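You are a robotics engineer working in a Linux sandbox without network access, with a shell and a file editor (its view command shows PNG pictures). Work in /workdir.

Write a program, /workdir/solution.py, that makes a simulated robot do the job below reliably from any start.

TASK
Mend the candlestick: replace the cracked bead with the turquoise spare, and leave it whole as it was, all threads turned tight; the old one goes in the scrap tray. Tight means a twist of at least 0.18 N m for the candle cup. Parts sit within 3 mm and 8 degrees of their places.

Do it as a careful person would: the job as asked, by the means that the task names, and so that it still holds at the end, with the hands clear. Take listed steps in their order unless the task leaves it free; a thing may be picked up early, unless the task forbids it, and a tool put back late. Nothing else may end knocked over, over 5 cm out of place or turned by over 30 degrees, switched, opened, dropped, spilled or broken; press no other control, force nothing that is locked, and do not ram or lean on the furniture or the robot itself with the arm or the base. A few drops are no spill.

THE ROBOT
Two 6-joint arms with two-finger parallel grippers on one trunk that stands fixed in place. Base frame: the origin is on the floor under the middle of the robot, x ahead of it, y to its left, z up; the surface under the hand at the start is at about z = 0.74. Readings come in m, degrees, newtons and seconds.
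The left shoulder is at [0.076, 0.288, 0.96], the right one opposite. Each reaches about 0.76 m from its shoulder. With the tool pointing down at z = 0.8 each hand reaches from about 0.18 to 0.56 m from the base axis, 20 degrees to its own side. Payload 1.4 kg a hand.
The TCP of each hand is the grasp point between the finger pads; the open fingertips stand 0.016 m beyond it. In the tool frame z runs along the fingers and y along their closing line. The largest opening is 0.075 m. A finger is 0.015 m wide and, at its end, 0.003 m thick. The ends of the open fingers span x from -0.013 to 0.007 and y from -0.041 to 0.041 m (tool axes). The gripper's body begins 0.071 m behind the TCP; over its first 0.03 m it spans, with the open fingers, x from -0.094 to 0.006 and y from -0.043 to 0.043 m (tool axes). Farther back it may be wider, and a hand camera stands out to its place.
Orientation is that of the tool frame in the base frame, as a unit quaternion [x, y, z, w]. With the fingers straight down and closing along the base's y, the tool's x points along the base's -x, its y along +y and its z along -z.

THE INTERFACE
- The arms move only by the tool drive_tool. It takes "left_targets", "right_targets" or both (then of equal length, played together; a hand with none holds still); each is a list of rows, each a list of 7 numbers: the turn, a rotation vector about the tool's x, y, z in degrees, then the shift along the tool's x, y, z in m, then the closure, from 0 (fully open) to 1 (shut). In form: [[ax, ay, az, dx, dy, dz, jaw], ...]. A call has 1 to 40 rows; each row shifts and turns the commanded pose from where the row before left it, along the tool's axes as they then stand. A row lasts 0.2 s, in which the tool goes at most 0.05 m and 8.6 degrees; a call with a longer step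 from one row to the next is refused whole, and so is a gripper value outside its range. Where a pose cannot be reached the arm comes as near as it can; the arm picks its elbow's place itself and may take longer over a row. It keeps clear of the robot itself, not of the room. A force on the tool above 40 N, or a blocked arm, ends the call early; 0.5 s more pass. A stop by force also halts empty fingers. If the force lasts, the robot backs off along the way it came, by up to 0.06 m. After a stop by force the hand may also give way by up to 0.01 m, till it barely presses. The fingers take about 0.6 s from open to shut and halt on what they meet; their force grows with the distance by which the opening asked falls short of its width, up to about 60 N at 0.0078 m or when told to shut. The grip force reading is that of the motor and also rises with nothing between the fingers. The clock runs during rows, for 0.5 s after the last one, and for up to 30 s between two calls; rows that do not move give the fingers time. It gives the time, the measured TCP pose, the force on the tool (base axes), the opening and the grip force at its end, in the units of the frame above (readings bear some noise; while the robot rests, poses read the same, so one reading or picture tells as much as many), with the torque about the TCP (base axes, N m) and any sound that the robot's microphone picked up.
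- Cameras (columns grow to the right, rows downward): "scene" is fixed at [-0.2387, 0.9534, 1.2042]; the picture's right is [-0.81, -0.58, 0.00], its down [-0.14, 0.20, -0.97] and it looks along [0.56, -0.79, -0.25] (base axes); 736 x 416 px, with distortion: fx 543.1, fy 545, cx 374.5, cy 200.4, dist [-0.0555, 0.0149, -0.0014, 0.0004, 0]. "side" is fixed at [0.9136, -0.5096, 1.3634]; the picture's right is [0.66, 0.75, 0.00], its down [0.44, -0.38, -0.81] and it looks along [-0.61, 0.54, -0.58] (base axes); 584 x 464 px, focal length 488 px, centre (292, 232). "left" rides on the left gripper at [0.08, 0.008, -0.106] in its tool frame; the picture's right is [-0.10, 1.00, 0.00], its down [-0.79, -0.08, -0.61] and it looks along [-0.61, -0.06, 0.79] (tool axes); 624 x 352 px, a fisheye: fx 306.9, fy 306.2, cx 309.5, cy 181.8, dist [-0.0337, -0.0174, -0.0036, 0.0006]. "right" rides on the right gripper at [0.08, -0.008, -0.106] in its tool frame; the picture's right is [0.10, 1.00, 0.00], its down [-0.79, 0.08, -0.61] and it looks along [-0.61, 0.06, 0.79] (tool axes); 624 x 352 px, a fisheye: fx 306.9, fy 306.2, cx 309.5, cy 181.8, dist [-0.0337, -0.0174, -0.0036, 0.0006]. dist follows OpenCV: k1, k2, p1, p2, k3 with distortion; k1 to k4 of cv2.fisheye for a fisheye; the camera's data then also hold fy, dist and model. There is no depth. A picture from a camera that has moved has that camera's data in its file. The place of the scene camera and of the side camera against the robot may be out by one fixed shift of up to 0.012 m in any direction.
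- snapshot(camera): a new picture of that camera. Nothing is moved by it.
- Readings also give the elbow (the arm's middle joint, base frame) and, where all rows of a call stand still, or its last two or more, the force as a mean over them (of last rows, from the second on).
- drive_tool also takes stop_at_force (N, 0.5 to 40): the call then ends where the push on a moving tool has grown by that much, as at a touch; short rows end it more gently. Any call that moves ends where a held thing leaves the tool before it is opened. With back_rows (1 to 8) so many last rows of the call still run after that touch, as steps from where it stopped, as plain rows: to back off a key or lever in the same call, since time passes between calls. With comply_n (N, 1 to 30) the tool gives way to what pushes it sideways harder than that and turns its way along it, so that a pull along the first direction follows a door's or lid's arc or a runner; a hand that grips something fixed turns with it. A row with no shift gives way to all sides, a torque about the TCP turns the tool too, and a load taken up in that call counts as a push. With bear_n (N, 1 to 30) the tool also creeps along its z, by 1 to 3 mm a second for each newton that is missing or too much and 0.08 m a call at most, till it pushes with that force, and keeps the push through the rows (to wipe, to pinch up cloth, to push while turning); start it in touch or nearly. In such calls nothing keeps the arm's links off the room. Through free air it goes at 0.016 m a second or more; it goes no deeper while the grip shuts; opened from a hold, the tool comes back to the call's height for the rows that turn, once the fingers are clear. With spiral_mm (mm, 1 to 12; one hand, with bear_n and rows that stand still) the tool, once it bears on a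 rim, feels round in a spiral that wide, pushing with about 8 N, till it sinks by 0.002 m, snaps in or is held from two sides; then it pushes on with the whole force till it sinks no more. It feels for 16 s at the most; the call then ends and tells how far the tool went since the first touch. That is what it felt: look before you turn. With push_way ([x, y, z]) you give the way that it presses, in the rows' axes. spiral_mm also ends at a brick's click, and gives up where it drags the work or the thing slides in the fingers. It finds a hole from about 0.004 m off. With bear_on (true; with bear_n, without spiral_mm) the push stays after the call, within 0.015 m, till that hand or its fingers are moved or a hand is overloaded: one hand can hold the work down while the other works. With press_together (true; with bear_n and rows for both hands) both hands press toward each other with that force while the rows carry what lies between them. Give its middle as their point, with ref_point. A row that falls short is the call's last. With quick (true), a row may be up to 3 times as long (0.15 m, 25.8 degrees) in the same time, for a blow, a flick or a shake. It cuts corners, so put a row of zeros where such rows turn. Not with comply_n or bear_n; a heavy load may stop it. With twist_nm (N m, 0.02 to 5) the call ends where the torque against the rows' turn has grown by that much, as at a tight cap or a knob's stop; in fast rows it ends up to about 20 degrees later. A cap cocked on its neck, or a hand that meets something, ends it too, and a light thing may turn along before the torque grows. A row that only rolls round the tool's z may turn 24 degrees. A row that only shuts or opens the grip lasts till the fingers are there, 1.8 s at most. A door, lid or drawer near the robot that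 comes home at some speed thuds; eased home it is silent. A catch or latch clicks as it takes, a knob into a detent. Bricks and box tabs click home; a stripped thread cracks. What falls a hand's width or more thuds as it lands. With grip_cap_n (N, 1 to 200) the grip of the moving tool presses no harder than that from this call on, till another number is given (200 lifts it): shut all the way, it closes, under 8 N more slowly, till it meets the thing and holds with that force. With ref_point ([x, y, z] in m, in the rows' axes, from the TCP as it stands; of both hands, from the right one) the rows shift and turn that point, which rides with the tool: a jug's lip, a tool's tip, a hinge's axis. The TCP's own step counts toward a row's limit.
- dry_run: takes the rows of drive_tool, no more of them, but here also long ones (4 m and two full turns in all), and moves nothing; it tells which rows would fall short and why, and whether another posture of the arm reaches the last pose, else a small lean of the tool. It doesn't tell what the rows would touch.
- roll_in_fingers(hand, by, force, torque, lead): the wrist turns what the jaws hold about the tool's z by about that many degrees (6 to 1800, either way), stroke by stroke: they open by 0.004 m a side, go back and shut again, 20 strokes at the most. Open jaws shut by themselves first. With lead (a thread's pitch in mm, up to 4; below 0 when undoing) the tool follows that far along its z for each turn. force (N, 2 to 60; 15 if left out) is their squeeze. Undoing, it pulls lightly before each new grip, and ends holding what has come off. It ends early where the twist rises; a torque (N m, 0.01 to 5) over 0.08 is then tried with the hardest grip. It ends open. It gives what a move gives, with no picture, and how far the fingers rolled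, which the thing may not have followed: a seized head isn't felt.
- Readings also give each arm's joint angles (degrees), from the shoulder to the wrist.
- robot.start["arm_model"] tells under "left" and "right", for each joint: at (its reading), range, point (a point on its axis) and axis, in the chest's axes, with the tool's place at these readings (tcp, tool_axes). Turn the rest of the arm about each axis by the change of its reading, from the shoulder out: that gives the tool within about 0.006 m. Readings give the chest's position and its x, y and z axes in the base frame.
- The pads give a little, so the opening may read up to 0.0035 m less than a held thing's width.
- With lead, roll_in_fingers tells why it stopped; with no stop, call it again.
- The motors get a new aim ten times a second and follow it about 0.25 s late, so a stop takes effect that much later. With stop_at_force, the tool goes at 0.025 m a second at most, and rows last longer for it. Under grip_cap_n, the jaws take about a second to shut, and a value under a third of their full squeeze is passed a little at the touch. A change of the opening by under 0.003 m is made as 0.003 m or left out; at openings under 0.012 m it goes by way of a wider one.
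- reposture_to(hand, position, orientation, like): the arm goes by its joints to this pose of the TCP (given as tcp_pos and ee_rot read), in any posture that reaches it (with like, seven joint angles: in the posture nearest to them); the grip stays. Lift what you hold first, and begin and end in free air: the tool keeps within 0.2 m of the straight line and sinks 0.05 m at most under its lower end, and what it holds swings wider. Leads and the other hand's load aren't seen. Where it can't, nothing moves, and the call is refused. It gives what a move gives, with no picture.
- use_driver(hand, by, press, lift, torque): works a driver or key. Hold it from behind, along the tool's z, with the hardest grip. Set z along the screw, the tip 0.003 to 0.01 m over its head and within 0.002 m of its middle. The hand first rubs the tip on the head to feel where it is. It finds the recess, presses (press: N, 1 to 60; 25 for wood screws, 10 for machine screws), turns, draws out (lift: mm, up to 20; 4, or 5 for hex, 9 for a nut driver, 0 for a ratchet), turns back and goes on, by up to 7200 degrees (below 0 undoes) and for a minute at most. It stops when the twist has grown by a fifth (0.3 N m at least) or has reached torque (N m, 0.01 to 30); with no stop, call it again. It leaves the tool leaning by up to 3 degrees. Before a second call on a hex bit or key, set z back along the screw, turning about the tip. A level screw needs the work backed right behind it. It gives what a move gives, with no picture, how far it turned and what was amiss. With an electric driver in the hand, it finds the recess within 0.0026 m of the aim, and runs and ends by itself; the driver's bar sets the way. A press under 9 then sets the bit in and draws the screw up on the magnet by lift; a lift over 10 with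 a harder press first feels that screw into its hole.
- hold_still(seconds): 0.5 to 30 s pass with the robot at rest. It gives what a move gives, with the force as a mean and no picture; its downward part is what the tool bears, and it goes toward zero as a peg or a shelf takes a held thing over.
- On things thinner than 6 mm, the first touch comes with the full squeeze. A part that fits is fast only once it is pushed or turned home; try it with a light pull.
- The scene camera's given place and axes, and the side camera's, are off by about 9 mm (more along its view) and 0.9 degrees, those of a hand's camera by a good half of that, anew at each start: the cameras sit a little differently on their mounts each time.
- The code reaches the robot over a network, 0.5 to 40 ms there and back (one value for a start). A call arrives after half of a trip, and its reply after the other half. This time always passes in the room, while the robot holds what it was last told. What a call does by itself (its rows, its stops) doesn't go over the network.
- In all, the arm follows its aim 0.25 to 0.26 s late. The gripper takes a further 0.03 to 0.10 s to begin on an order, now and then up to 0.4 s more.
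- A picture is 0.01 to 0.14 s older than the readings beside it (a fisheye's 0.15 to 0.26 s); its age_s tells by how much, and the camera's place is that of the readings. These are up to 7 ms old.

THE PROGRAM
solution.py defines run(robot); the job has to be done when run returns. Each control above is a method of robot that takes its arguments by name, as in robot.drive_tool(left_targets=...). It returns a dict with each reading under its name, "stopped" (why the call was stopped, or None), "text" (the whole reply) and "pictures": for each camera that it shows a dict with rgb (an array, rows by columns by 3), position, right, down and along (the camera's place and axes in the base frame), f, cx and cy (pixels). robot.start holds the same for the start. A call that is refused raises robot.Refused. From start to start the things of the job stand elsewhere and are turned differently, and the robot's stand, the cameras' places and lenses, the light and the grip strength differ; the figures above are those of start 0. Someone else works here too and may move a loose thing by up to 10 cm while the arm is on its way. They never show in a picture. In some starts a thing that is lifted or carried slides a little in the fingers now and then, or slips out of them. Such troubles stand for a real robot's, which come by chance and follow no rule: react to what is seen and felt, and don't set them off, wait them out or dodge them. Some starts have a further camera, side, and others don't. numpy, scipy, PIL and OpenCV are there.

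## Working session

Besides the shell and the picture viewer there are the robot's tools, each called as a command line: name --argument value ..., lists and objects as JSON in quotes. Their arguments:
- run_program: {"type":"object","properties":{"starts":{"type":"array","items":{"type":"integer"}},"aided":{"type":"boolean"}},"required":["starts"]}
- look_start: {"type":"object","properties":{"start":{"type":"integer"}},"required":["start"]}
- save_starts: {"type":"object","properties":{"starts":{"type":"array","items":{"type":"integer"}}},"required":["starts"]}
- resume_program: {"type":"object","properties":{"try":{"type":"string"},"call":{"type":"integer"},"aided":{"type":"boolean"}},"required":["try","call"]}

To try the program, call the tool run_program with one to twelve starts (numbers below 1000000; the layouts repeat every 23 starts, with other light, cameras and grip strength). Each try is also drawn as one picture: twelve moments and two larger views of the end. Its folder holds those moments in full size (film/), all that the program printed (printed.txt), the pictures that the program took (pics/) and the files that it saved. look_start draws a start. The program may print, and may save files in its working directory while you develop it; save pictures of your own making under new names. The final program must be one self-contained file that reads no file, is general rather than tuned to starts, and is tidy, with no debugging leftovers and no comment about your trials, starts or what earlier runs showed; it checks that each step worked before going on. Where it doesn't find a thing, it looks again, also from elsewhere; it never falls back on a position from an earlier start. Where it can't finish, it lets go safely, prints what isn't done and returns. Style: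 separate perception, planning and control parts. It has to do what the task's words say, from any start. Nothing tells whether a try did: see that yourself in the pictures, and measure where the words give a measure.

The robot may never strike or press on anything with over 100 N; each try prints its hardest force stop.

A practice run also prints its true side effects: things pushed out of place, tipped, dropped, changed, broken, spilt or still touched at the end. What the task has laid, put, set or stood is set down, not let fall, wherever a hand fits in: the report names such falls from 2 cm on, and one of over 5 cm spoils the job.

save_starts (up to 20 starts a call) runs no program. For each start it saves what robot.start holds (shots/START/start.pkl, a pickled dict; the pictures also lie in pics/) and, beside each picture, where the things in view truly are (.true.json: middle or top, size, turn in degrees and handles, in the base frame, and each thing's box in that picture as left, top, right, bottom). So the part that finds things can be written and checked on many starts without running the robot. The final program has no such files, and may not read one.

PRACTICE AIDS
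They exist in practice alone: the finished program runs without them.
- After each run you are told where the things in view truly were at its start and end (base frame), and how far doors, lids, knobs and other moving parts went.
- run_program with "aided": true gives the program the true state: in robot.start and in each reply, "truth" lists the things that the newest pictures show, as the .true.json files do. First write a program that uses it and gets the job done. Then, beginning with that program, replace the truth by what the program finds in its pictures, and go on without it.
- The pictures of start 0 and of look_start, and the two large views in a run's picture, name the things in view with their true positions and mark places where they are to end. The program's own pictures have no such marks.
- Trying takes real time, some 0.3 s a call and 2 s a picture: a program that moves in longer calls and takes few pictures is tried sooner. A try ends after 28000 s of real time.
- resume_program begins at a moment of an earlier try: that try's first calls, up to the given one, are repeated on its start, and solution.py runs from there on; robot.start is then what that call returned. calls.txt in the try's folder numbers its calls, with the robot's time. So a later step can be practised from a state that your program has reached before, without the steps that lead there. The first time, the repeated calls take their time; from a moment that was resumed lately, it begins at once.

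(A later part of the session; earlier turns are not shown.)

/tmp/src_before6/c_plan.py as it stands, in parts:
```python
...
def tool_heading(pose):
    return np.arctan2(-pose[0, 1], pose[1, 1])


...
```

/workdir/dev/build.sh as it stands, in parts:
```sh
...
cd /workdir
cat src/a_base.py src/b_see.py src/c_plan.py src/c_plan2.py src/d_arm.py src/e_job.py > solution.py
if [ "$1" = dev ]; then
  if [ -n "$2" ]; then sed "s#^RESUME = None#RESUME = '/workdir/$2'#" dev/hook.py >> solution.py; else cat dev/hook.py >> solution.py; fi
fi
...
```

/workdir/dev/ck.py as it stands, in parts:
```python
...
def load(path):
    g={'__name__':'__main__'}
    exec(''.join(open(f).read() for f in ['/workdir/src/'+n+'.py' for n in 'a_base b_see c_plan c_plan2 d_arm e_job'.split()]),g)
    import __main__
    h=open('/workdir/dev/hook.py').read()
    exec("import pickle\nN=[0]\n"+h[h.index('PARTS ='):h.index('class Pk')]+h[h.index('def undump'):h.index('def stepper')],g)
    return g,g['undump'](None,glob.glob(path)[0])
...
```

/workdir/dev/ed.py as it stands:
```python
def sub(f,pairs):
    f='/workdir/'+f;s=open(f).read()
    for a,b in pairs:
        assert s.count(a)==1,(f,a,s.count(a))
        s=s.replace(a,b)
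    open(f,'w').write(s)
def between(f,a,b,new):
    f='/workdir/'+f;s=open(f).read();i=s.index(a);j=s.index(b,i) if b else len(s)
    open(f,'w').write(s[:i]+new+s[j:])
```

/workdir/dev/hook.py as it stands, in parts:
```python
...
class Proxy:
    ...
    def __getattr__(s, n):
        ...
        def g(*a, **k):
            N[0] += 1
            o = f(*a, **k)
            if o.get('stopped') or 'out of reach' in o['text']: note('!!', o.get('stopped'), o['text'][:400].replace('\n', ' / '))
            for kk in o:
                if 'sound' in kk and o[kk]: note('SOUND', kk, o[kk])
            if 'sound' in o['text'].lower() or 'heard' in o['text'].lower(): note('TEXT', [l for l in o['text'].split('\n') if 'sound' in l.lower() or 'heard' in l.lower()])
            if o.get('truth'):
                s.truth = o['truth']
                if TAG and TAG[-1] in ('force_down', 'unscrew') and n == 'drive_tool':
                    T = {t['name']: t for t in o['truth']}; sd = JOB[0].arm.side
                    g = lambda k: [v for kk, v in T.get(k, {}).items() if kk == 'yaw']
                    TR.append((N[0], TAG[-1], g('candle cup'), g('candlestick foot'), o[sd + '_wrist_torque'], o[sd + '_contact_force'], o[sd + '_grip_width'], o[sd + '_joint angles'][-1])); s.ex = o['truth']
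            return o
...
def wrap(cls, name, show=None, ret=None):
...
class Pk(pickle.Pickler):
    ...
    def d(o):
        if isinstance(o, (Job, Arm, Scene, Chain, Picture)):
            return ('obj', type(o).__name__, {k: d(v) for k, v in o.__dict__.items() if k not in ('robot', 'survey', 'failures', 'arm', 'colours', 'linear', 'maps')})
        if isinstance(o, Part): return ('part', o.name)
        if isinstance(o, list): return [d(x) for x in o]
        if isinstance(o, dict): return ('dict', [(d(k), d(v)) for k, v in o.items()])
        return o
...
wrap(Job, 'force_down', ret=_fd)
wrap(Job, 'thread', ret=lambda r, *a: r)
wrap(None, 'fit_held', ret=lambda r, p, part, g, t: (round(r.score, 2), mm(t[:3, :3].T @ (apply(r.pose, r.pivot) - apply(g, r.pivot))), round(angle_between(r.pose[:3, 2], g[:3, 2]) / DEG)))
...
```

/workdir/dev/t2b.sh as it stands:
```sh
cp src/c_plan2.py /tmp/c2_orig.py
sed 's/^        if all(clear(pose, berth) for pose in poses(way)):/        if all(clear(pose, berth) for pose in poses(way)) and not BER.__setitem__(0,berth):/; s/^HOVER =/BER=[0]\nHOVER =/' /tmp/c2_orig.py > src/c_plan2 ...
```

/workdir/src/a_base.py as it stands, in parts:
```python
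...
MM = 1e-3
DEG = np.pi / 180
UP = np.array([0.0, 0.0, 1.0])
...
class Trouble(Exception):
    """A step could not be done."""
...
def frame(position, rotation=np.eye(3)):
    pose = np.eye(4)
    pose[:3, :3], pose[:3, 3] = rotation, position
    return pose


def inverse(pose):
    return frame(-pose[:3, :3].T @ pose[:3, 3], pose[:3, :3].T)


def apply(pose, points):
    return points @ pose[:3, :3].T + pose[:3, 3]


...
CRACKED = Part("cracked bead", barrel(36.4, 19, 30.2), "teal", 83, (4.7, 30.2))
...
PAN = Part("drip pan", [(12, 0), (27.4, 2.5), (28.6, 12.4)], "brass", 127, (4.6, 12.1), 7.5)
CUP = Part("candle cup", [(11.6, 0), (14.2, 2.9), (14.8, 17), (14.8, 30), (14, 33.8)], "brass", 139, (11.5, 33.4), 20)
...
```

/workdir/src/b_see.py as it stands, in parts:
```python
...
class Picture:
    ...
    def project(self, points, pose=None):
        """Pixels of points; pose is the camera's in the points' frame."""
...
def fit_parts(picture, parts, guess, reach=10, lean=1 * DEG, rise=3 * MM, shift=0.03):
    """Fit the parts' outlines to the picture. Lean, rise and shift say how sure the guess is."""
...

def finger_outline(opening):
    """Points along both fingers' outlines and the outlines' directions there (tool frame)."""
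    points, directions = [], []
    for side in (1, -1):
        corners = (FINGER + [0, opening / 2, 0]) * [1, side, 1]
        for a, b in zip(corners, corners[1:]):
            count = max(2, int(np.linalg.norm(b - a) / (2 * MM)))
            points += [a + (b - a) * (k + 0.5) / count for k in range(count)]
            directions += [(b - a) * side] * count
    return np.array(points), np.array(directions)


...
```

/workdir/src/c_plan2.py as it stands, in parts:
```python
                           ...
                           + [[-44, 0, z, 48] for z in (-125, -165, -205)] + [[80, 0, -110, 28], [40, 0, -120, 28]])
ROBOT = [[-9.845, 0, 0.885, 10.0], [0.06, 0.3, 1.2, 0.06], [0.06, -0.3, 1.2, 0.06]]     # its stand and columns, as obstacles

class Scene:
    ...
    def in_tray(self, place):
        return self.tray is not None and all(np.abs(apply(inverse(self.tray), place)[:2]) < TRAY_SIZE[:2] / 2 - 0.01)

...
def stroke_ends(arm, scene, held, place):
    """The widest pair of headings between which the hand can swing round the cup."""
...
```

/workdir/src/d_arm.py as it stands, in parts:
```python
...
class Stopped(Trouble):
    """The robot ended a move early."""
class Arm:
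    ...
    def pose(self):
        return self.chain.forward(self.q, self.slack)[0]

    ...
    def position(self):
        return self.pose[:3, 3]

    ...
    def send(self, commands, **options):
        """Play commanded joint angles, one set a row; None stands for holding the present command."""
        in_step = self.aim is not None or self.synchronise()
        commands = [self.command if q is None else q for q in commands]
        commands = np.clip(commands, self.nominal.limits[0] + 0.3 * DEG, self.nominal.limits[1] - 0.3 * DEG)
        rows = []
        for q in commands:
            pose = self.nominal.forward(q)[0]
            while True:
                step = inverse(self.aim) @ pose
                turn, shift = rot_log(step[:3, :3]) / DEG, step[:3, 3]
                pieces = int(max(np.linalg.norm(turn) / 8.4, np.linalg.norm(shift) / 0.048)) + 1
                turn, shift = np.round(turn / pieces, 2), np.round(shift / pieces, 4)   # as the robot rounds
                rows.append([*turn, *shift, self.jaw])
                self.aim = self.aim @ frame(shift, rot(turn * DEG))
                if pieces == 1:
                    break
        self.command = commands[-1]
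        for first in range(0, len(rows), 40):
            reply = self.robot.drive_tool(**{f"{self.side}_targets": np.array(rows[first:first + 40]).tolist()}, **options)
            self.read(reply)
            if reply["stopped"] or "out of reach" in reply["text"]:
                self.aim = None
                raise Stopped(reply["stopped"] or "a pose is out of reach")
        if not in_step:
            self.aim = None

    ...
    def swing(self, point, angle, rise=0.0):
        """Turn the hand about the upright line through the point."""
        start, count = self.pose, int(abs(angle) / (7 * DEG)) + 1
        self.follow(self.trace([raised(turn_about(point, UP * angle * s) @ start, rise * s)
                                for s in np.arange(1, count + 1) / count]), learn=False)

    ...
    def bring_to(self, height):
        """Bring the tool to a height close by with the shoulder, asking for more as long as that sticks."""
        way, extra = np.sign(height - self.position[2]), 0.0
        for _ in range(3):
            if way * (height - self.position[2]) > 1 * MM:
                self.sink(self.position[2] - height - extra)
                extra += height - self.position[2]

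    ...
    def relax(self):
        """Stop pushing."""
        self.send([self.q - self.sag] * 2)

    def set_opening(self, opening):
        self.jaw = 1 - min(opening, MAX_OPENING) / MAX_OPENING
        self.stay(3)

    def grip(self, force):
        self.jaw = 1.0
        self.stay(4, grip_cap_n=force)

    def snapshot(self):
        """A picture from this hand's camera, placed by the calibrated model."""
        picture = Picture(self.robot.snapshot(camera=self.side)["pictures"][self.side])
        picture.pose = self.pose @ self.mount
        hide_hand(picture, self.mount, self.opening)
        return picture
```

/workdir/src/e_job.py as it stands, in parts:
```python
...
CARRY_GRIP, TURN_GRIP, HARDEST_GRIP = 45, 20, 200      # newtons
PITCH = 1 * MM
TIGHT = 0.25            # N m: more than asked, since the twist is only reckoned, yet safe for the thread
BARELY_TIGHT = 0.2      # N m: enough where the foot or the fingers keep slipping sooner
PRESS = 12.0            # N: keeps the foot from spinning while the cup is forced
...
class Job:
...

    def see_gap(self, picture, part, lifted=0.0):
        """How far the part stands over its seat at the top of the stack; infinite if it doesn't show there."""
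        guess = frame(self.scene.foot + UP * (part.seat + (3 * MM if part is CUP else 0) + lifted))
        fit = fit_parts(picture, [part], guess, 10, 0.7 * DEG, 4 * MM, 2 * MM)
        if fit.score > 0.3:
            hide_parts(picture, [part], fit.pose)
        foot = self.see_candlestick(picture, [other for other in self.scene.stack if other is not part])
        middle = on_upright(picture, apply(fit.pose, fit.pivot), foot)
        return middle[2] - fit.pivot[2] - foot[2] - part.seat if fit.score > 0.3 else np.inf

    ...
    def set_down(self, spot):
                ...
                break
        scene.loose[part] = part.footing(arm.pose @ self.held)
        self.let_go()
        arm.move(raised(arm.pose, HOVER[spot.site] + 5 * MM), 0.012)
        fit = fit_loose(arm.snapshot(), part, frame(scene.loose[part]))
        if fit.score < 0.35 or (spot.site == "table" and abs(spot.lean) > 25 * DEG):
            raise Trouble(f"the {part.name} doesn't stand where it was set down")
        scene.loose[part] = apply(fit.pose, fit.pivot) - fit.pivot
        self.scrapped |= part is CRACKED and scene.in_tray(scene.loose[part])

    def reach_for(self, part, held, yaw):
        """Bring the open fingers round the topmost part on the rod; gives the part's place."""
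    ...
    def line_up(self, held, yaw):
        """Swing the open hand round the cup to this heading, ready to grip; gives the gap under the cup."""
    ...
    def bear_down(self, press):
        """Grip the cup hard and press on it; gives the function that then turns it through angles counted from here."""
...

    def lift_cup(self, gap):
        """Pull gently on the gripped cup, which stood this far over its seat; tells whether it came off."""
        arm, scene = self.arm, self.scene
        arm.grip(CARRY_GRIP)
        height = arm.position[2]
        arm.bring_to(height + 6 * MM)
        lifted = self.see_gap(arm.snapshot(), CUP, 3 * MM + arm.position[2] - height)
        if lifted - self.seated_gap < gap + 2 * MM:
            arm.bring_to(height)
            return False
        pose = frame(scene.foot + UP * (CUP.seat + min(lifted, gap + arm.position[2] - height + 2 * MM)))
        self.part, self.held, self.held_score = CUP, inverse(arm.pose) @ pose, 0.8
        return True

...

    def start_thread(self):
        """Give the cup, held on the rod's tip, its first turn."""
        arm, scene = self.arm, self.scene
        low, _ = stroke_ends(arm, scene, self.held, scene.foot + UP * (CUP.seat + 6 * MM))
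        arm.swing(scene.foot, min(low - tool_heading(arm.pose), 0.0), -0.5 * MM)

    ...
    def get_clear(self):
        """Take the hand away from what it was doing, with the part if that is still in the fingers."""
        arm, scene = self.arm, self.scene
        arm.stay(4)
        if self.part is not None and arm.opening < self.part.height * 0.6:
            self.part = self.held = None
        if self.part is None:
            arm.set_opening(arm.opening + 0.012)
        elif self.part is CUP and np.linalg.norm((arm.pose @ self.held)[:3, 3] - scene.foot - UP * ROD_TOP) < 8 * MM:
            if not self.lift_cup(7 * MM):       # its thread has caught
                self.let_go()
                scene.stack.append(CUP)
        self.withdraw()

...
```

```bash
cd /workdir && cat > /tmp/e.py <<'E'
import sys; sys.path.insert(0,'/workdir/dev')
from ed import *
between('src/e_job.py','    def lift_cup(self, gap):','    def start_thread(self):','''    def lift_cup(self):
        """Pull gently on the gripped cup; tells whether it came off and left the drip pan behind."""
        arm, scene = self.arm, self.scene
        arm.grip(CARRY_GRIP)
        before, height = arm.snapshot(), arm.position[2]
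        gap = np.clip(self.see_gap(before, CUP), 6 * MM, 10 * MM)
        held = inverse(arm.pose) @ frame(scene.foot + UP * (CUP.seat + gap))
        arm.bring_to(height + 6 * MM)
        if arm.position[2] > height + 2 * MM and left_behind(before, arm.snapshot(), PAN, frame(scene.foot + UP * PAN.seat)):
            self.part, self.held, self.held_score = CUP, held, 0.8
            return True
        arm.bring_to(height)
        return False

    def unscrew(self, held):
        """Turn the cup till it is free of its thread; ends holding it."""
        arm, scene = self.arm, self.scene
        low, high = stroke_ends(arm, scene, held, scene.foot + UP * CUP.seat)
        lead = PITCH * (high - low) / (2 * np.pi)
        undone = np.zeros(0)                # how far up the cup must be by now, going by each look at it
        for _ in range(int(12 * MM / lead)):
            gap = self.line_up(held, low)
            turn = high - tool_heading(arm.pose)
            if gap < 4 * MM:
                self.bear_down(PRESS)(*np.linspace(0, turn, 28)[1:])
                arm.relax()
            else:
                arm.grip(TURN_GRIP)
                arm.swing(scene.foot, turn, lead)
            undone = np.r_[undone, gap] + lead
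            if undone[-3:].max() > THREAD_LENGTH and self.lift_cup():
                return
            arm.set_opening(0.045)
        raise Trouble("the candle cup doesn't come off")

''')
sub('src/e_job.py',[('PITCH = 1 * MM\n','PITCH, THREAD_LENGTH = 1 * MM, 6.1 * MM\n'),
('if not self.lift_cup(7 * MM):       # its thread has caught','if not self.lift_cup():             # its thread has caught'),
('''    def see_gap(self, picture, part, lifted=0.0):''','''    def see_gap(self, picture, part):'''),
('(3 * MM if part is CUP else 0) + lifted))','(3 * MM if part is CUP else 0)))'),
('''        self.scrapped |= part is CRACKED and scene.in_tray(scene.loose[part])

    def inspect''','''        if part is CRACKED and scene.in_tray(scene.loose[part]):    # it fell in: try once to set it down properly
            self.scrapped = self.failures[part, "tray"] > 1

    def inspect'''),
])
sub('src/b_see.py',[('''def finger_outline(opening):''','''def left_behind(before, after, part, guess):
    """Whether the part stayed where it was between two pictures of a hand camera, rather than went along with it."""
    first = fit_parts(before, [part], guess, 6, 0.7 * DEG, 2 * MM, 2 * MM)
    after.hidden = before.hidden
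    along = after.pose @ inverse(before.pose) @ first.pose
    second = fit_parts(after, [part], frame((first.pose[:3, 3] + along[:3, 3]) / 2), 10, 2 * DEG, 4 * MM, 4 * MM)
    seen, if_stayed, if_along = (after.project(apply(pose, first.pivot)) for pose in (second.pose, first.pose, along))
    return np.linalg.norm(seen - if_stayed) < np.linalg.norm(seen - if_along)


def finger_outline(opening):''')])
sub('src/d_arm.py',[('''            if reply["stopped"] or "out of reach" in reply["text"]:
                self.aim = None
                raise Stopped(reply["stopped"] or "a pose is out of reach")
''','''            short = 0.0
            if "out of reach" in reply["text"]:
                in_step, short = False, max(map(float, re.findall(r"short by ([\\d.]+) m", reply["text"])), default=1.0)
            if reply["stopped"] or short > 8 * MM:
                self.aim = None
                raise Stopped(reply["stopped"] or "a pose is out of reach")
''')])
sub('src/c_plan2.py',[('[[-9.845, 0, 0.885, 10.0]','[[-9.838, 0, 0.885, 10.0]')])
sub('dev/hook.py',[("o['text'][:400].replace('\\n', ' / ')","[l[:250] for l in o['text'].split('\\n') if 'reach' in l]"),
("wrap(Job, 'thread',","wrap(None, 'left_behind', ret=lambda r, *a: r)\nwrap(Job, 'lift_cup', ret=lambda r, *a: r)\nwrap(Job, 'thread',")])
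E
python3 /tmp/e.py && sh dev/build.sh dev && time sh dev/t2b.sh 2>&1 | tail -30 | cut -c1-220
```

```text
0 l 7 7  cup pan ron bea spa spa ron pan cup 2s
1 r 7 7  cup pan:r14[0, 15] ron bea spa ron pan cup 2s
2 r 7 7  <0> cup:r14[0, 15] <0> pan:r14[0, -15] ron bea:r14L12 spa ron pan <0> <0> cup:r14[15, 0] 3s
3 r 7 7  cup pan ron bea:r14L12 spa ron pan cup 2s
4 r 7 7  cup pan ron:r14[0, -15] bea spa ron:r14[-15, 0] pan cup 2s
5 r 7 7  cup:r14[0, 15] pan ron bea:r14L12 spa ron pan cup:r14[15, 0] 2s
6 r 7 7  cup pan ron bea bea spa ron pan cup 7s
7 r 7 7  cup pan:r14[0, 15] ron bea:r14L22 spa ron pan cup 3s
8 r 7 7  cup pan:r14[0, -15] ron:r14[0, 15] bea spa ron:r14[15, 0] pan cup 2s
9 r 7 7  cup pan ron bea bea spa ron pan cup 3s
10 r 7 7  cup:r14[0, 15] pan ron bea:r14L22 spa ron pan cup:r14[15, 0] 3s
11 r 7 7  cup <0.025> pan:r14[0, 15] <0.025> ron <0.025> bea spa <0.025> ron pan cup 2s
12 r 7 7  cup pan ron bea spa ron pan cup 1s
13 l 7 7  cup pan ron bea:l14[0, 80]L-24 <0.025> <0.025> spa:l18 ron pan cup 3s
14 r 7 7  cup pan ron bea spa ron pan cup 1s
15 r 7 7  cup pan ron bea bea:l14L12 spa ron pan cup 6s
16 l 7 7  cup pan ron:l14[0, -15] bea spa spa ron:l14[-15, 0] pan cup 3s
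17 r 7 7  cup pan ron bea:r14L22 spa ron pan cup 3s
18 r 7 7  cup <0.025> pan <0.025> ron bea spa ron <0.025> <0.025> pan cup 3s
19 r 7 7  cup pan:r14[0, 15] ron bea:r14L22 spa ron pan cup 3s
20 r 7 7  cup pan ron bea bea:l14L12 spa ron pan cup 3s
21 r 7 7  cup pan ron bea spa ron pan cup 2s
22 r 7 7  cup pan:r14[0, -15] ron bea:r14L22 spa ron pan cup 3s
real	1m6.169s
user	1m5.113s
sys	0m0.174s
```

run_program --starts '[207,208,209,210,211,212,213,214,215,216,217,218]'

```text
start 207: the program ran to its end; ended at 1098 s after 596 calls; force stops 0; side effects: none; picture: runs/035_start207/film.png
truly, at the start (base frame, m): candlestick foot middle [0.412, 0.052, 0.814], turned 65.0 degrees; brass spacer middle [0.412, 0.052, 0.78], turned 65.0 degrees; lapis globe middle [0.412, 0.052, 0.804], turned 65.0 degrees; turquoise spare middle [0.432, -0.257, 0.759], turned 104.0 degrees; howlite rondelle middle [0.412, 0.052, 0.86], turned 65.0 degrees; drip pan middle [0.412, 0.052, 0.873], turned 65.0 degrees; candle cup middle [0.412, 0.052, 0.896], turned 65.0 degrees; cracked bead middle [0.412, 0.052, 0.838], turned 65.0 degrees; scrap tray top [0.413, 0.226, 0.744], turned -82.0 degrees; malachite spare middle [0.448, -0.319, 0.756], turned 104.0 degrees; spares dish middle [0.447, -0.315, 0.746], turned -76.0 degrees; amethyst spare middle [0.463, -0.377, 0.756], turned 104.0 degrees; candlestick leaflet middle [0.677, -0.197, 0.873], turned -95.0 degrees; scrap tray middle [0.413, 0.226, 0.755], turned -82.0 degrees
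truly, at the end (base frame, m): candlestick foot middle [0.415, 0.056, 0.814], turned 59.0 degrees; brass spacer middle [0.415, 0.056, 0.78], turned 59.0 degrees; lapis globe middle [0.415, 0.056, 0.804], turned 59.0 degrees; turquoise spare middle [0.415, 0.056, 0.838], turned 160.0 degrees; howlite rondelle middle [0.415, 0.055, 0.86], turned 58.0 degrees; drip pan middle [0.415, 0.055, 0.873], turned 57.0 degrees; candle cup middle [0.415, 0.056, 0.896], turned 47.0 degrees; cracked bead middle [0.41, 0.224, 0.759], turned 89.0 degrees; scrap tray top [0.413, 0.226, 0.744], turned -82.0 degrees; malachite spare middle [0.448, -0.319, 0.756], turned 104.0 degrees; amethyst spare middle [0.463, -0.377, 0.756], turned 104.0 degrees; spares dish middle [0.447, -0.315, 0.746], turned -76.0 degrees; scrap tray middle [0.413, 0.226, 0.755], turned -82.0 degrees; polishing cloth middle [0.58, 0.5, 0.758], its own corners [[0.632, 0.576, 0.741], [0.581, 0.583, 0.748], [0.557, 0.406, 0.741], [0.663, 0.486, 0.753]], 29% lying open
Setback: stopped in row 6 (left hand): the held thing left the tool; the commanded pose is now the measured one.
The candle cup is tightened with about 0.25 N m.
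DONE
calls 596 pics 136 cpu 57

start 208: the program ran to its end; ended at 1132 s after 695 calls; force stops 0; side effects: none; picture: runs/035_start208/film.png
truly, at the start (base frame, m): candlestick foot middle [0.501, -0.128, 0.814], turned 61.0 degrees; brass spacer middle [0.501, -0.128, 0.78], turned 61.0 degrees; lapis globe middle [0.501, -0.128, 0.804], turned 61.0 degrees; turquoise spare middle [0.416, -0.306, 0.759], turned 85.0 degrees; howlite rondelle middle [0.501, -0.128, 0.86], turned 61.0 degrees; drip pan middle [0.501, -0.128, 0.873], turned 61.0 degrees; candle cup middle [0.501, -0.128, 0.896], turned 61.0 degrees; cracked bead middle [0.501, -0.128, 0.838], turned 61.0 degrees; scrap tray top [0.348, 0.113, 0.744], turned -113.0 degrees; malachite spare middle [0.411, -0.369, 0.756], turned 85.0 degrees; spares dish middle [0.411, -0.365, 0.746], turned -95.0 degrees; scrap tray middle [0.348, 0.113, 0.755], turned -113.0 degrees; amethyst spare middle [0.406, -0.429, 0.756], turned 85.0 degrees; polishing cloth middle [0.53, 0.45, 0.758], its own corners [[0.582, 0.526, 0.741], [0.531, 0.533, 0.748], [0.507, 0.356, 0.741], [0.613, 0.436, 0.753]], 29% lying open
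truly, at the end (base frame, m): candlestick foot middle [0.495, -0.128, 0.814], turned 48.0 degrees; brass spacer middle [0.495, -0.128, 0.78], turned 49.0 degrees; lapis globe middle [0.495, -0.128, 0.804], turned 49.0 degrees; turquoise spare middle [0.495, -0.129, 0.838], turned 90.0 degrees; howlite rondelle middle [0.495, -0.128, 0.86], turned 51.0 degrees; drip pan middle [0.495, -0.128, 0.873], turned 33.0 degrees; candle cup middle [0.495, -0.128, 0.896], turned 47.0 degrees; cracked bead middle [0.344, 0.108, 0.759], turned 98.0 degrees; scrap tray top [0.348, 0.113, 0.744], turned -113.0 degrees; malachite spare middle [0.411, -0.369, 0.756], turned 85.0 degrees; amethyst spare middle [0.406, -0.429, 0.756], turned 85.0 degrees; spares dish middle [0.411, -0.365, 0.746], turned -95.0 degrees; polishing cloth middle [0.53, 0.45, 0.758], its own corners [[0.582, 0.526, 0.741], [0.531, 0.533, 0.748], [0.507, 0.356, 0.741], [0.613, 0.436, 0.753]], 29% lying open; scrap tray middle [0.348, 0.113, 0.755], turned -113.0 degrees
The candle cup is tightened with about 0.25 N m.
DONE
calls 695 pics 138 cpu 46

start 209: the program ran to its end; ended at 968 s after 541 calls; force stops 0; side effects: none; picture: runs/035_start209/film.png
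truly, at the start (base frame, m): candlestick foot middle [0.311, -0.106, 0.814], turned 49.0 degrees; brass spacer middle [0.311, -0.106, 0.78], turned 49.0 degrees; lapis globe middle [0.311, -0.106, 0.804], turned 49.0 degrees; turquoise spare middle [0.392, -0.254, 0.759], turned 76.0 degrees; howlite rondelle middle [0.311, -0.106, 0.86], turned 49.0 degrees; drip pan middle [0.311, -0.106, 0.873], turned 49.0 degrees; candle cup middle [0.311, -0.106, 0.896], turned 49.0 degrees; cracked bead middle [0.311, -0.106, 0.838], turned 49.0 degrees; scrap tray top [0.338, 0.215, 0.744], turned -83.0 degrees; scrap tray middle [0.338, 0.215, 0.755], turned -83.0 degrees; malachite spare middle [0.377, -0.316, 0.756], turned 76.0 degrees; spares dish middle [0.378, -0.312, 0.746], turned -104.0 degrees; amethyst spare middle [0.362, -0.374, 0.756], turned 76.0 degrees; polishing cloth middle [0.48, 0.5, 0.758], its own corners [[0.532, 0.576, 0.741], [0.481, 0.583, 0.748], [0.457, 0.406, 0.741], [0.563, 0.486, 0.753]], 29% lying open; candlestick leaflet middle [0.614, -0.18, 0.873], turned -103.0 degrees
truly, at the end (base frame, m): candlestick foot middle [0.305, -0.103, 0.814], turned 35.0 degrees; brass spacer middle [0.305, -0.103, 0.78], turned 35.0 degrees; lapis globe middle [0.305, -0.103, 0.804], turned 35.0 degrees; turquoise spare middle [0.304, -0.103, 0.838], turned 90.0 degrees; howlite rondelle middle [0.305, -0.103, 0.86], turned 35.0 degrees; drip pan middle [0.305, -0.103, 0.873], turned 35.0 degrees; candle cup middle [0.305, -0.103, 0.896], turned 23.0 degrees; cracked bead middle [0.341, 0.208, 0.759], turned 73.0 degrees; scrap tray top [0.338, 0.215, 0.744], turned -83.0 degrees; amethyst spare middle [0.362, -0.374, 0.756], turned 76.0 degrees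; malachite spare middle [0.377, -0.316, 0.756], turned 76.0 degrees; spares dish middle [0.378, -0.312, 0.746], turned -104.0 degrees; scrap tray middle [0.338, 0.215, 0.755], turned -83.0 degrees; polishing cloth middle [0.48, 0.5, 0.758], its own corners [[0.532, 0.576, 0.741], [0.481, 0.583, 0.748], [0.457, 0.406, 0.741], [0.563, 0.486, 0.753]], 29% lying open; candlestick leaflet middle [0.614, -0.18, 0.873], turned -103.0 degrees
The candle cup is tightened with about 0.26 N m.
DONE
calls 541 pics 113 cpu 41

start 210: the program ran to its end; ended at 1136 s after 659 calls; force stops 0; side effects: none; picture: runs/035_start210/film.png
truly, at the start (base frame, m): candlestick foot middle [0.427, -0.096, 0.814], turned 98.0 degrees; brass spacer middle [0.427, -0.096, 0.78], turned 98.0 degrees; lapis globe middle [0.427, -0.096, 0.804], turned 98.0 degrees; turquoise spare middle [0.432, -0.262, 0.759], turned 79.0 degrees; howlite rondelle middle [0.427, -0.096, 0.86], turned 98.0 degrees; drip pan middle [0.427, -0.096, 0.873], turned 98.0 degrees; candle cup middle [0.427, -0.096, 0.896], turned 98.0 degrees; cracked bead middle [0.427, -0.096, 0.838], turned 98.0 degrees; scrap tray top [0.403, 0.199, 0.744], turned -121.0 degrees; scrap tray middle [0.403, 0.199, 0.755], turned -121.0 degrees; malachite spare middle [0.42, -0.325, 0.756], turned 79.0 degrees; spares dish middle [0.42, -0.321, 0.746], turned -101.0 degrees; amethyst spare middle [0.408, -0.384, 0.756], turned 79.0 degrees; polishing cloth middle [0.53, 0.5, 0.758], its own corners [[0.582, 0.576, 0.741], [0.531, 0.583, 0.748], [0.507, 0.406, 0.741], [0.613, 0.486, 0.753]], 29% lying open
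truly, at the end (base frame, m): candlestick foot middle [0.426, -0.099, 0.814], turned 100.0 degrees; brass spacer middle [0.426, -0.099, 0.78], turned 101.0 degrees; lapis globe middle [0.426, -0.099, 0.804], turned 101.0 degrees; turquoise spare middle [0.426, -0.099, 0.838], turned 103.0 degrees; howlite rondelle middle [0.426, -0.099, 0.86], turned 99.0 degrees; drip pan middle [0.426, -0.099, 0.873], turned 131.0 degrees; candle cup middle [0.426, -0.099, 0.902], turned 34.0 degrees; cracked bead middle [0.398, 0.182, 0.759], turned 127.0 degrees; scrap tray top [0.403, 0.199, 0.744], turned -121.0 degrees; amethyst spare middle [0.408, -0.384, 0.756], turned 79.0 degrees; malachite spare middle [0.42, -0.325, 0.756], turned 79.0 degrees; spares dish middle [0.42, -0.321, 0.746], turned -101.0 degrees; scrap tray middle [0.403, 0.199, 0.755], turned -121.0 degrees; polishing cloth middle [0.53, 0.5, 0.758], its own corners [[0.582, 0.576, 0.741], [0.531, 0.583, 0.748], [0.507, 0.406, 0.741], [0.613, 0.486, 0.753]], 29% lying open
Setback: the tray is a little way off.
Setback: stopped in row 5 (right hand): the held thing left the tool; the commanded pose is now the measured one.
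Setback: stopped in row 5 (right hand): the held thing left the tool; the commanded pose is now the measured one.
Setback: stopped in row 8 (right hand): the held thing left the tool; the commanded pose is now the measured one.
Setback: the drip pan isn't on its seat.
Setback: the candle cup isn't on its seat.
Setback: the candle cup doesn't show on the rod.
Setback: the candlestick wasn't in its place.
Setback: the candlestick wasn't in its place.
Setback: the candlestick wasn't in its place.
Setback: the candlestick wasn't in its place.
Setback: the candlestick wasn't in its place.
Setback: the candlestick wasn't in its place.
Setback: the candlestick wasn't in its place.
Setback: the candlestick wasn't in its place.
Setback: the candlestick wasn't in its place.
NOT FINISHED the candlestick wasn't in its place
Not done: tighten the candle cup.
calls 659 pics 199 cpu 66

start 211: the program ran to its end; ended at 946 s after 531 calls; force stops 0; side effects: none; picture: runs/035_start211/film.png
truly, at the start (base frame, m): candlestick foot middle [0.473, -0.21, 0.814], turned 98.0 degrees; brass spacer middle [0.473, -0.21, 0.78], turned 98.0 degrees; lapis globe middle [0.473, -0.21, 0.804], turned 98.0 degrees; turquoise spare middle [0.369, -0.408, 0.759], turned 94.0 degrees; howlite rondelle middle [0.473, -0.21, 0.86], turned 98.0 degrees; drip pan middle [0.473, -0.21, 0.873], turned 98.0 degrees; candle cup middle [0.473, -0.21, 0.896], turned 98.0 degrees; cracked bead middle [0.473, -0.21, 0.838], turned 98.0 degrees; scrap tray top [0.278, -0.016, 0.744], turned -123.0 degrees; malachite spare middle [0.373, -0.472, 0.756], turned 94.0 degrees; spares dish middle [0.373, -0.468, 0.746], turned -86.0 degrees; polishing cloth middle [0.48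, 0.35, 0.758], its own corners [[0.532, 0.426, 0.741], [0.481, 0.433, 0.748], [0.457, 0.256, 0.741], [0.563, 0.336, 0.753]], 29% lying open; amethyst spare middle [0.378, -0.532, 0.756], turned 94.0 degrees; scrap tray middle [0.278, -0.016, 0.755], turned -123.0 degrees; candlestick leaflet middle [0.647, -0.235, 0.873], turned -90.0 degrees
truly, at the end (base frame, m): candlestick foot middle [0.474, -0.207, 0.814], turned 90.0 degrees; brass spacer middle [0.473, -0.207, 0.78], turned 90.0 degrees; lapis globe middle [0.473, -0.207, 0.804], turned 90.0 degrees; turquoise spare middle [0.474, -0.206, 0.838], turned 114.0 degrees; howlite rondelle middle [0.475, -0.206, 0.86], turned 89.0 degrees; drip pan middle [0.474, -0.206, 0.873], turned 89.0 degrees; candle cup middle [0.474, -0.207, 0.896], turned 90.0 degrees; cracked bead middle [0.272, -0.018, 0.759], turned 141.0 degrees; scrap tray top [0.279, -0.016, 0.744], turned -123.0 degrees; malachite spare middle [0.373, -0.472, 0.756], turned 94.0 degrees; spares dish middle [0.373, -0.468, 0.746], turned -86.0 degrees; amethyst spare middle [0.378, -0.532, 0.756], turned 94.0 degrees; polishing cloth middle [0.48, 0.35, 0.758], its own corners [[0.532, 0.426, 0.741], [0.481, 0.433, 0.748], [0.457, 0.256, 0.741], [0.563, 0.336, 0.753]], 29% lying open; candlestick leaflet middle [0.647, -0.235, 0.873], turned -90.0 degrees
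The candle cup is tightened with about 0.26 N m.
DONE
calls 531 pics 111 cpu 37

start 212: the program ran to its end; ended at 985 s after 568 calls; force stops 0; side effects: none; picture: runs/035_start212/film.png
truly, at the start (base frame, m): candlestick foot middle [0.48, -0.123, 0.814], turned 33.0 degrees; brass spacer middle [0.48, -0.123, 0.78], turned 33.0 degrees; lapis globe middle [0.48, -0.123, 0.804], turned 33.0 degrees; turquoise spare middle [0.433, -0.311, 0.759], turned 95.0 degrees; howlite rondelle middle [0.48, -0.123, 0.86], turned 33.0 degrees; drip pan middle [0.48, -0.123, 0.873], turned 33.0 degrees; candle cup middle [0.48, -0.123, 0.896], turned 33.0 degrees; cracked bead middle [0.48, -0.123, 0.838], turned 33.0 degrees; scrap tray top [0.433, 0.131, 0.744], turned -62.0 degrees; scrap tray middle [0.433, 0.131, 0.755], turned -62.0 degrees; malachite spare middle [0.438, -0.375, 0.756], turned 95.0 degrees; spares dish middle [0.438, -0.371, 0.746], turned -85.0 degrees; amethyst spare middle [0.443, -0.435, 0.756], turned 95.0 degrees; polishing cloth middle [0.58, 0.45, 0.758], its own corners [[0.632, 0.526, 0.741], [0.581, 0.533, 0.748], [0.557, 0.356, 0.741], [0.663, 0.436, 0.753]], 29% lying open; candlestick leaflet middle [0.667, -0.224, 0.873], turned -89.0 degrees
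truly, at the end (base frame, m): candlestick foot middle [0.476, -0.123, 0.814], turned 28.0 degrees; brass spacer middle [0.476, -0.123, 0.78], turned 28.0 degrees; lapis globe middle [0.475, -0.123, 0.804], turned 27.0 degrees; turquoise spare middle [0.475, -0.123, 0.838], turned 112.0 degrees; howlite rondelle middle [0.475, -0.123, 0.86], turned 27.0 degrees; drip pan middle [0.475, -0.122, 0.873], turned 29.0 degrees; candle cup middle [0.476, -0.123, 0.896], turned 13.0 degrees; cracked bead middle [0.441, 0.136, 0.759], turned 62.0 degrees; scrap tray top [0.434, 0.132, 0.744], turned -62.0 degrees; malachite spare middle [0.438, -0.375, 0.756], turned 95.0 degrees; amethyst spare middle [0.443, -0.435, 0.756], turned 95.0 degrees; spares dish middle [0.438, -0.371, 0.746], turned -85.0 degrees; scrap tray middle [0.434, 0.132, 0.755], turned -62.0 degrees; polishing cloth middle [0.58, 0.45, 0.758], its own corners [[0.632, 0.526, 0.741], [0.581, 0.533, 0.748], [0.557, 0.356, 0.741], [0.663, 0.436, 0.753]], 29% lying open
Setback: the tray is a little way off.
The candle cup is tightened with about 0.27 N m.
DONE
calls 568 pics 125 cpu 47

start 213: the program ran to its end; ended at 1085 s after 625 calls; force stops 0; side effects: none; picture: runs/035_start213/film.png
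truly, at the start (base frame, m): candlestick foot middle [0.464, -0.045, 0.814], turned 49.0 degrees; brass spacer middle [0.464, -0.045, 0.78], turned 49.0 degrees; lapis globe middle [0.464, -0.045, 0.804], turned 49.0 degrees; turquoise spare middle [0.559, -0.215, 0.759], turned 82.0 degrees; howlite rondelle middle [0.464, -0.045, 0.86], turned 49.0 degrees; drip pan middle [0.464, -0.045, 0.873], turned 49.0 degrees; candle cup middle [0.464, -0.045, 0.896], turned 49.0 degrees; cracked bead middle [0.464, -0.045, 0.838], turned 49.0 degrees; scrap tray top [0.434, 0.243, 0.744], turned -61.0 degrees; scrap tray middle [0.434, 0.243, 0.755], turned -61.0 degrees; amethyst spare middle [0.542, -0.338, 0.756], turned 82.0 degrees; malachite spare middle [0.55, -0.278, 0.756], turned 82.0 degrees; spares dish middle [0.551, -0.274, 0.746], turned -98.0 degrees; polishing cloth middle [0.63, 0.55, 0.758], its own corners [[0.682, 0.626, 0.741], [0.631, 0.633, 0.748], [0.607, 0.456, 0.741], [0.713, 0.536, 0.753]], 29% lying open; candlestick leaflet middle [0.758, 0.089, 0.873], turned -109.0 degrees
truly, at the end (base frame, m): candlestick foot middle [0.456, -0.042, 0.814], turned 35.0 degrees; brass spacer middle [0.456, -0.042, 0.78], turned 35.0 degrees; lapis globe middle [0.456, -0.042, 0.804], turned 34.0 degrees; turquoise spare middle [0.456, -0.042, 0.838], turned 87.0 degrees; howlite rondelle middle [0.456, -0.042, 0.86], turned 34.0 degrees; drip pan middle [0.456, -0.042, 0.873], turned 49.0 degrees; candle cup middle [0.456, -0.042, 0.896], turned 33.0 degrees; cracked bead middle [0.437, 0.241, 0.759], turned 104.0 degrees; scrap tray top [0.434, 0.242, 0.744], turned -61.0 degrees; scrap tray middle [0.434, 0.242, 0.755], turned -61.0 degrees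; amethyst spare middle [0.542, -0.338, 0.756], turned 82.0 degrees; malachite spare middle [0.55, -0.278, 0.756], turned 82.0 degrees; spares dish middle [0.551, -0.274, 0.746], turned -98.0 degrees
Setback: the tray is a little way off.
The candle cup is tightened with about 0.27 N m.
DONE
calls 625 pics 136 cpu 53

start 214: the program ran to its end; ended at 1197 s after 715 calls; force stops 0; side effects: none; picture: runs/035_start214/film.png
truly, at the start (base frame, m): candlestick foot middle [0.457, -0.047, 0.814], turned 129.0 degrees; brass spacer middle [0.457, -0.047, 0.78], turned 129.0 degrees; lapis globe middle [0.457, -0.047, 0.804], turned 129.0 degrees; turquoise spare middle [0.441, -0.259, 0.759], turned 97.0 degrees; howlite rondelle middle [0.457, -0.047, 0.86], turned 129.0 degrees; drip pan middle [0.457, -0.047, 0.873], turned 129.0 degrees; candle cup middle [0.457, -0.047, 0.896], turned 129.0 degrees; cracked bead middle [0.457, -0.047, 0.838], turned 129.0 degrees; scrap tray top [0.5, 0.152, 0.744], turned -82.0 degrees; scrap tray middle [0.5, 0.152, 0.755], turned -82.0 degrees; malachite spare middle [0.449, -0.323, 0.756], turned 97.0 degrees; spares dish middle [0.449, -0.319, 0.746], turned -83.0 degrees; amethyst spare middle [0.456, -0.382, 0.756], turned 97.0 degrees; polishing cloth middle [0.58, 0.5, 0.758], its own corners [[0.632, 0.576, 0.741], [0.581, 0.583, 0.748], [0.557, 0.406, 0.741], [0.663, 0.486, 0.753]], 29% lying open
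truly, at the end (base frame, m): candlestick foot middle [0.433, -0.044, 0.814], turned 112.0 degrees; brass spacer middle [0.432, -0.044, 0.78], turned 112.0 degrees; lapis globe middle [0.433, -0.044, 0.804], turned 111.0 degrees; turquoise spare middle [0.433, -0.044, 0.838], turned 91.0 degrees; howlite rondelle middle [0.433, -0.044, 0.86], turned 111.0 degrees; drip pan middle [0.433, -0.044, 0.873], turned 110.0 degrees; candle cup middle [0.433, -0.044, 0.896], turned 65.0 degrees; cracked bead middle [0.492, 0.156, 0.759], turned -168.0 degrees; scrap tray top [0.5, 0.152, 0.744], turned -82.0 degrees; amethyst spare middle [0.456, -0.382, 0.756], turned 97.0 degrees; malachite spare middle [0.449, -0.323, 0.756], turned 97.0 degrees; spares dish middle [0.449, -0.319, 0.746], turned -83.0 degrees; polishing cloth middle [0.58, 0.5, 0.758], its own corners [[0.632, 0.576, 0.741], [0.581, 0.583, 0.748], [0.557, 0.406, 0.741], [0.663, 0.486, 0.753]], 29% lying open; scrap tray middle [0.5, 0.152, 0.755], turned -82.0 degrees
Setback: the tray is a little way off.
The candle cup is tightened with about 0.26 N m.
DONE
calls 715 pics 151 cpu 65

start 215: the program ran to its end; ended at 989 s after 565 calls; force stops 0; side effects: none; picture: runs/035_start215/film.png
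truly, at the start (base frame, m): candlestick foot middle [0.359, -0.183, 0.814], turned 74.0 degrees; brass spacer middle [0.359, -0.183, 0.78], turned 74.0 degrees; lapis globe middle [0.359, -0.183, 0.804], turned 74.0 degrees; turquoise spare middle [0.398, -0.309, 0.759], turned 82.0 degrees; howlite rondelle middle [0.359, -0.183, 0.86], turned 74.0 degrees; drip pan middle [0.359, -0.183, 0.873], turned 74.0 degrees; candle cup middle [0.359, -0.183, 0.896], turned 74.0 degrees; cracked bead middle [0.359, -0.183, 0.838], turned 74.0 degrees; scrap tray top [0.343, 0.11, 0.744], turned -76.0 degrees; malachite spare middle [0.389, -0.372, 0.756], turned 82.0 degrees; spares dish middle [0.39, -0.368, 0.746], turned -98.0 degrees; amethyst spare middle [0.38, -0.432, 0.756], turned 82.0 degrees; scrap tray middle [0.343, 0.11, 0.755], turned -76.0 degrees; polishing cloth middle [0.53, 0.45, 0.758], its own corners [[0.582, 0.526, 0.741], [0.531, 0.533, 0.748], [0.507, 0.356, 0.741], [0.613, 0.436, 0.753]], 29% lying open
truly, at the end (base frame, m): candlestick foot middle [0.357, -0.18, 0.814], turned 64.0 degrees; brass spacer middle [0.357, -0.18, 0.78], turned 63.0 degrees; lapis globe middle [0.357, -0.18, 0.804], turned 63.0 degrees; turquoise spare middle [0.357, -0.18, 0.838], turned 93.0 degrees; howlite rondelle middle [0.357, -0.18, 0.86], turned 79.0 degrees; drip pan middle [0.357, -0.18, 0.873], turned 67.0 degrees; candle cup middle [0.357, -0.18, 0.896], turned 70.0 degrees; cracked bead middle [0.343, 0.106, 0.759], turned 110.0 degrees; scrap tray top [0.343, 0.11, 0.744], turned -76.0 degrees; malachite spare middle [0.389, -0.372, 0.756], turned 82.0 degrees; amethyst spare middle [0.38, -0.432, 0.756], turned 82.0 degrees; spares dish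 middle [0.39, -0.368, 0.746], turned -98.0 degrees; polishing cloth middle [0.53, 0.45, 0.758], its own corners [[0.582, 0.526, 0.741], [0.531, 0.533, 0.748], [0.507, 0.356, 0.741], [0.613, 0.436, 0.753]], 29% lying open; scrap tray middle [0.343, 0.11, 0.755], turned -76.0 degrees
The candle cup is tightened with about 0.28 N m.
DONE
calls 565 pics 110 cpu 37

start 216: the program ran to its end; ended at 1150 s after 673 calls; force stops 0; side effects: none; picture: runs/035_start216/film.png
truly, at the start (base frame, m): candlestick foot middle [0.446, -0.079, 0.814], turned 130.0 degrees; brass spacer middle [0.446, -0.079, 0.78], turned 130.0 degrees; lapis globe middle [0.446, -0.079, 0.804], turned 130.0 degrees; turquoise spare middle [0.486, -0.256, 0.759], turned 83.0 degrees; howlite rondelle middle [0.446, -0.079, 0.86], turned 130.0 degrees; drip pan middle [0.446, -0.079, 0.873], turned 130.0 degrees; candle cup middle [0.446, -0.079, 0.896], turned 130.0 degrees; cracked bead middle [0.446, -0.079, 0.838], turned 130.0 degrees; scrap tray top [0.475, 0.235, 0.744], turned -97.0 degrees; malachite spare middle [0.479, -0.32, 0.756], turned 83.0 degrees; spares dish middle [0.479, -0.316, 0.746], turned -97.0 degrees; amethyst spare middle [0.472, -0.379, 0.756], turned 83.0 degrees; scrap tray middle [0.475, 0.235, 0.755], turned -97.0 degrees; polishing cloth middle [0.63, 0.5, 0.758], its own corners [[0.682, 0.576, 0.741], [0.631, 0.583, 0.748], [0.607, 0.406, 0.741], [0.713, 0.486, 0.753]], 29% lying open; candlestick leaflet middle [0.751, 0.034, 0.873], turned -82.0 degrees
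truly, at the end (base frame, m): candlestick foot middle [0.447, -0.096, 0.814], turned 35.0 degrees; brass spacer middle [0.448, -0.096, 0.78], turned 35.0 degrees; lapis globe middle [0.448, -0.096, 0.804], turned 35.0 degrees; turquoise spare middle [0.448, -0.096, 0.838], turned 100.0 degrees; howlite rondelle middle [0.448, -0.096, 0.86], turned 33.0 degrees; drip pan middle [0.448, -0.096, 0.873], turned 33.0 degrees; candle cup middle [0.447, -0.096, 0.896], turned -157.0 degrees; cracked bead middle [0.472, 0.239, 0.759], turned 97.0 degrees; scrap tray top [0.475, 0.235, 0.744], turned -97.0 degrees; amethyst spare middle [0.472, -0.379, 0.756], turned 83.0 degrees; malachite spare middle [0.479, -0.32, 0.756], turned 83.0 degrees; spares dish middle [0.479, -0.316, 0.746], turned -97.0 degrees; scrap tray middle [0.475, 0.235, 0.755], turned -97.0 degrees; polishing cloth middle [0.63, 0.5, 0.758], its own corners [[0.682, 0.576, 0.741], [0.631, 0.583, 0.748], [0.607, 0.406, 0.741], [0.713, 0.486, 0.753]], 29% lying open
Setback: the candle cup doesn't show on the rod.
Setback: the tray is a little way off.
The candle cup is tightened with about 0.26 N m.
DONE
calls 673 pics 139 cpu 47

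start 217: the program ran to its end; ended at 982 s after 564 calls; force stops 0; side effects: none; picture: runs/035_start217/film.png
truly, at the start (base frame, m): candlestick foot middle [0.474, -0.112, 0.814], turned 50.0 degrees; brass spacer middle [0.474, -0.112, 0.78], turned 50.0 degrees; lapis globe middle [0.474, -0.112, 0.804], turned 50.0 degrees; turquoise spare middle [0.382, -0.258, 0.759], turned 95.0 degrees; howlite rondelle middle [0.474, -0.112, 0.86], turned 50.0 degrees; drip pan middle [0.474, -0.112, 0.873], turned 50.0 degrees; candle cup middle [0.474, -0.112, 0.896], turned 50.0 degrees; cracked bead middle [0.474, -0.112, 0.838], turned 50.0 degrees; scrap tray top [0.391, 0.233, 0.744], turned -81.0 degrees; scrap tray middle [0.391, 0.233, 0.755], turned -81.0 degrees; polishing cloth middle [0.53, 0.5, 0.758], its own corners [[0.582, 0.576, 0.741], [0.531, 0.583, 0.748], [0.507, 0.406, 0.741], [0.613, 0.486, 0.753]], 29% lying open; amethyst spare middle [0.394, -0.381, 0.756], turned 95.0 degrees; malachite spare middle [0.388, -0.321, 0.756], turned 95.0 degrees; spares dish middle [0.388, -0.317, 0.746], turned -85.0 degrees
truly, at the end (base frame, m): candlestick foot middle [0.468, -0.109, 0.814], turned 37.0 degrees; brass spacer middle [0.468, -0.11, 0.78], turned 37.0 degrees; lapis globe middle [0.468, -0.11, 0.804], turned 36.0 degrees; turquoise spare middle [0.469, -0.11, 0.838], turned 97.0 degrees; howlite rondelle middle [0.469, -0.11, 0.86], turned 41.0 degrees; drip pan middle [0.468, -0.11, 0.873], turned 38.0 degrees; candle cup middle [0.468, -0.109, 0.896], turned 63.0 degrees; cracked bead middle [0.406, 0.234, 0.759], turned 84.0 degrees; scrap tray top [0.392, 0.234, 0.744], turned -81.0 degrees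; amethyst spare middle [0.394, -0.381, 0.756], turned 95.0 degrees; malachite spare middle [0.388, -0.321, 0.756], turned 95.0 degrees; spares dish middle [0.388, -0.317, 0.746], turned -85.0 degrees; scrap tray middle [0.392, 0.234, 0.755], turned -81.0 degrees; polishing cloth middle [0.53, 0.5, 0.758], its own corners [[0.582, 0.576, 0.741], [0.531, 0.583, 0.748], [0.507, 0.406, 0.741], [0.613, 0.486, 0.753]], 29% lying open
Setback: the tray is a little way off.
The candle cup is tightened with about 0.27 N m.
DONE
calls 564 pics 129 cpu 50

start 218: the program ran to its end; ended at 941 s after 526 calls; force stops 0; side effects: none; picture: runs/035_start218/film.png
truly, at the start (base frame, m): candlestick foot middle [0.353, -0.153, 0.814], turned 145.0 degrees; brass spacer middle [0.353, -0.153, 0.78], turned 145.0 degrees; lapis globe middle [0.353, -0.153, 0.804], turned 145.0 degrees; turquoise spare middle [0.35, -0.365, 0.759], turned 79.0 degrees; howlite rondelle middle [0.353, -0.153, 0.86], turned 145.0 degrees; drip pan middle [0.353, -0.153, 0.873], turned 145.0 degrees; candle cup middle [0.353, -0.153, 0.896], turned 145.0 degrees; cracked bead middle [0.353, -0.153, 0.838], turned 145.0 degrees; scrap tray top [0.333, 0.072, 0.744], turned -86.0 degrees; malachite spare middle [0.338, -0.428, 0.756], turned 79.0 degrees; spares dish middle [0.339, -0.424, 0.746], turned -101.0 degrees; polishing cloth middle [0.48, 0.4, 0.758], its own corners [[0.532, 0.476, 0.741], [0.481, 0.483, 0.748], [0.457, 0.306, 0.741], [0.563, 0.386, 0.753]], 29% lying open; amethyst spare middle [0.327, -0.487, 0.756], turned 79.0 degrees; scrap tray middle [0.333, 0.072, 0.755], turned -86.0 degrees; candlestick leaflet middle [0.624, -0.23, 0.873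], turned -99.0 degrees
truly, at the end (base frame, m): candlestick foot middle [0.355, -0.15, 0.814], turned 137.0 degrees; brass spacer middle [0.354, -0.15, 0.78], turned 136.0 degrees; lapis globe middle [0.354, -0.15, 0.804], turned 136.0 degrees; turquoise spare middle [0.354, -0.149, 0.838], turned 107.0 degrees; howlite rondelle middle [0.355, -0.15, 0.86], turned 144.0 degrees; drip pan middle [0.355, -0.15, 0.873], turned 139.0 degrees; candle cup middle [0.355, -0.15, 0.896], turned 136.0 degrees; cracked bead middle [0.331, 0.079, 0.759], turned 176.0 degrees; scrap tray top [0.333, 0.072, 0.744], turned -86.0 degrees; malachite spare middle [0.338, -0.428, 0.756], turned 79.0 degrees; spares dish middle [0.339, -0.424, 0.746], turned -101.0 degrees; amethyst spare middle [0.327, -0.487, 0.756], turned 79.0 degrees; polishing cloth middle [0.48, 0.4, 0.758], its own corners [[0.532, 0.476, 0.741], [0.481, 0.483, 0.748], [0.457, 0.306, 0.741], [0.563, 0.386, 0.753]], 29% lying open; candlestick leaflet middle [0.624, -0.23, 0.873], turned -99.0 degrees; scrap tray middle [0.333, 0.072, 0.755], turned -86.0 degrees
The candle cup is tightened with about 0.25 N m.
DONE
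calls 526 pics 106 cpu 35
```

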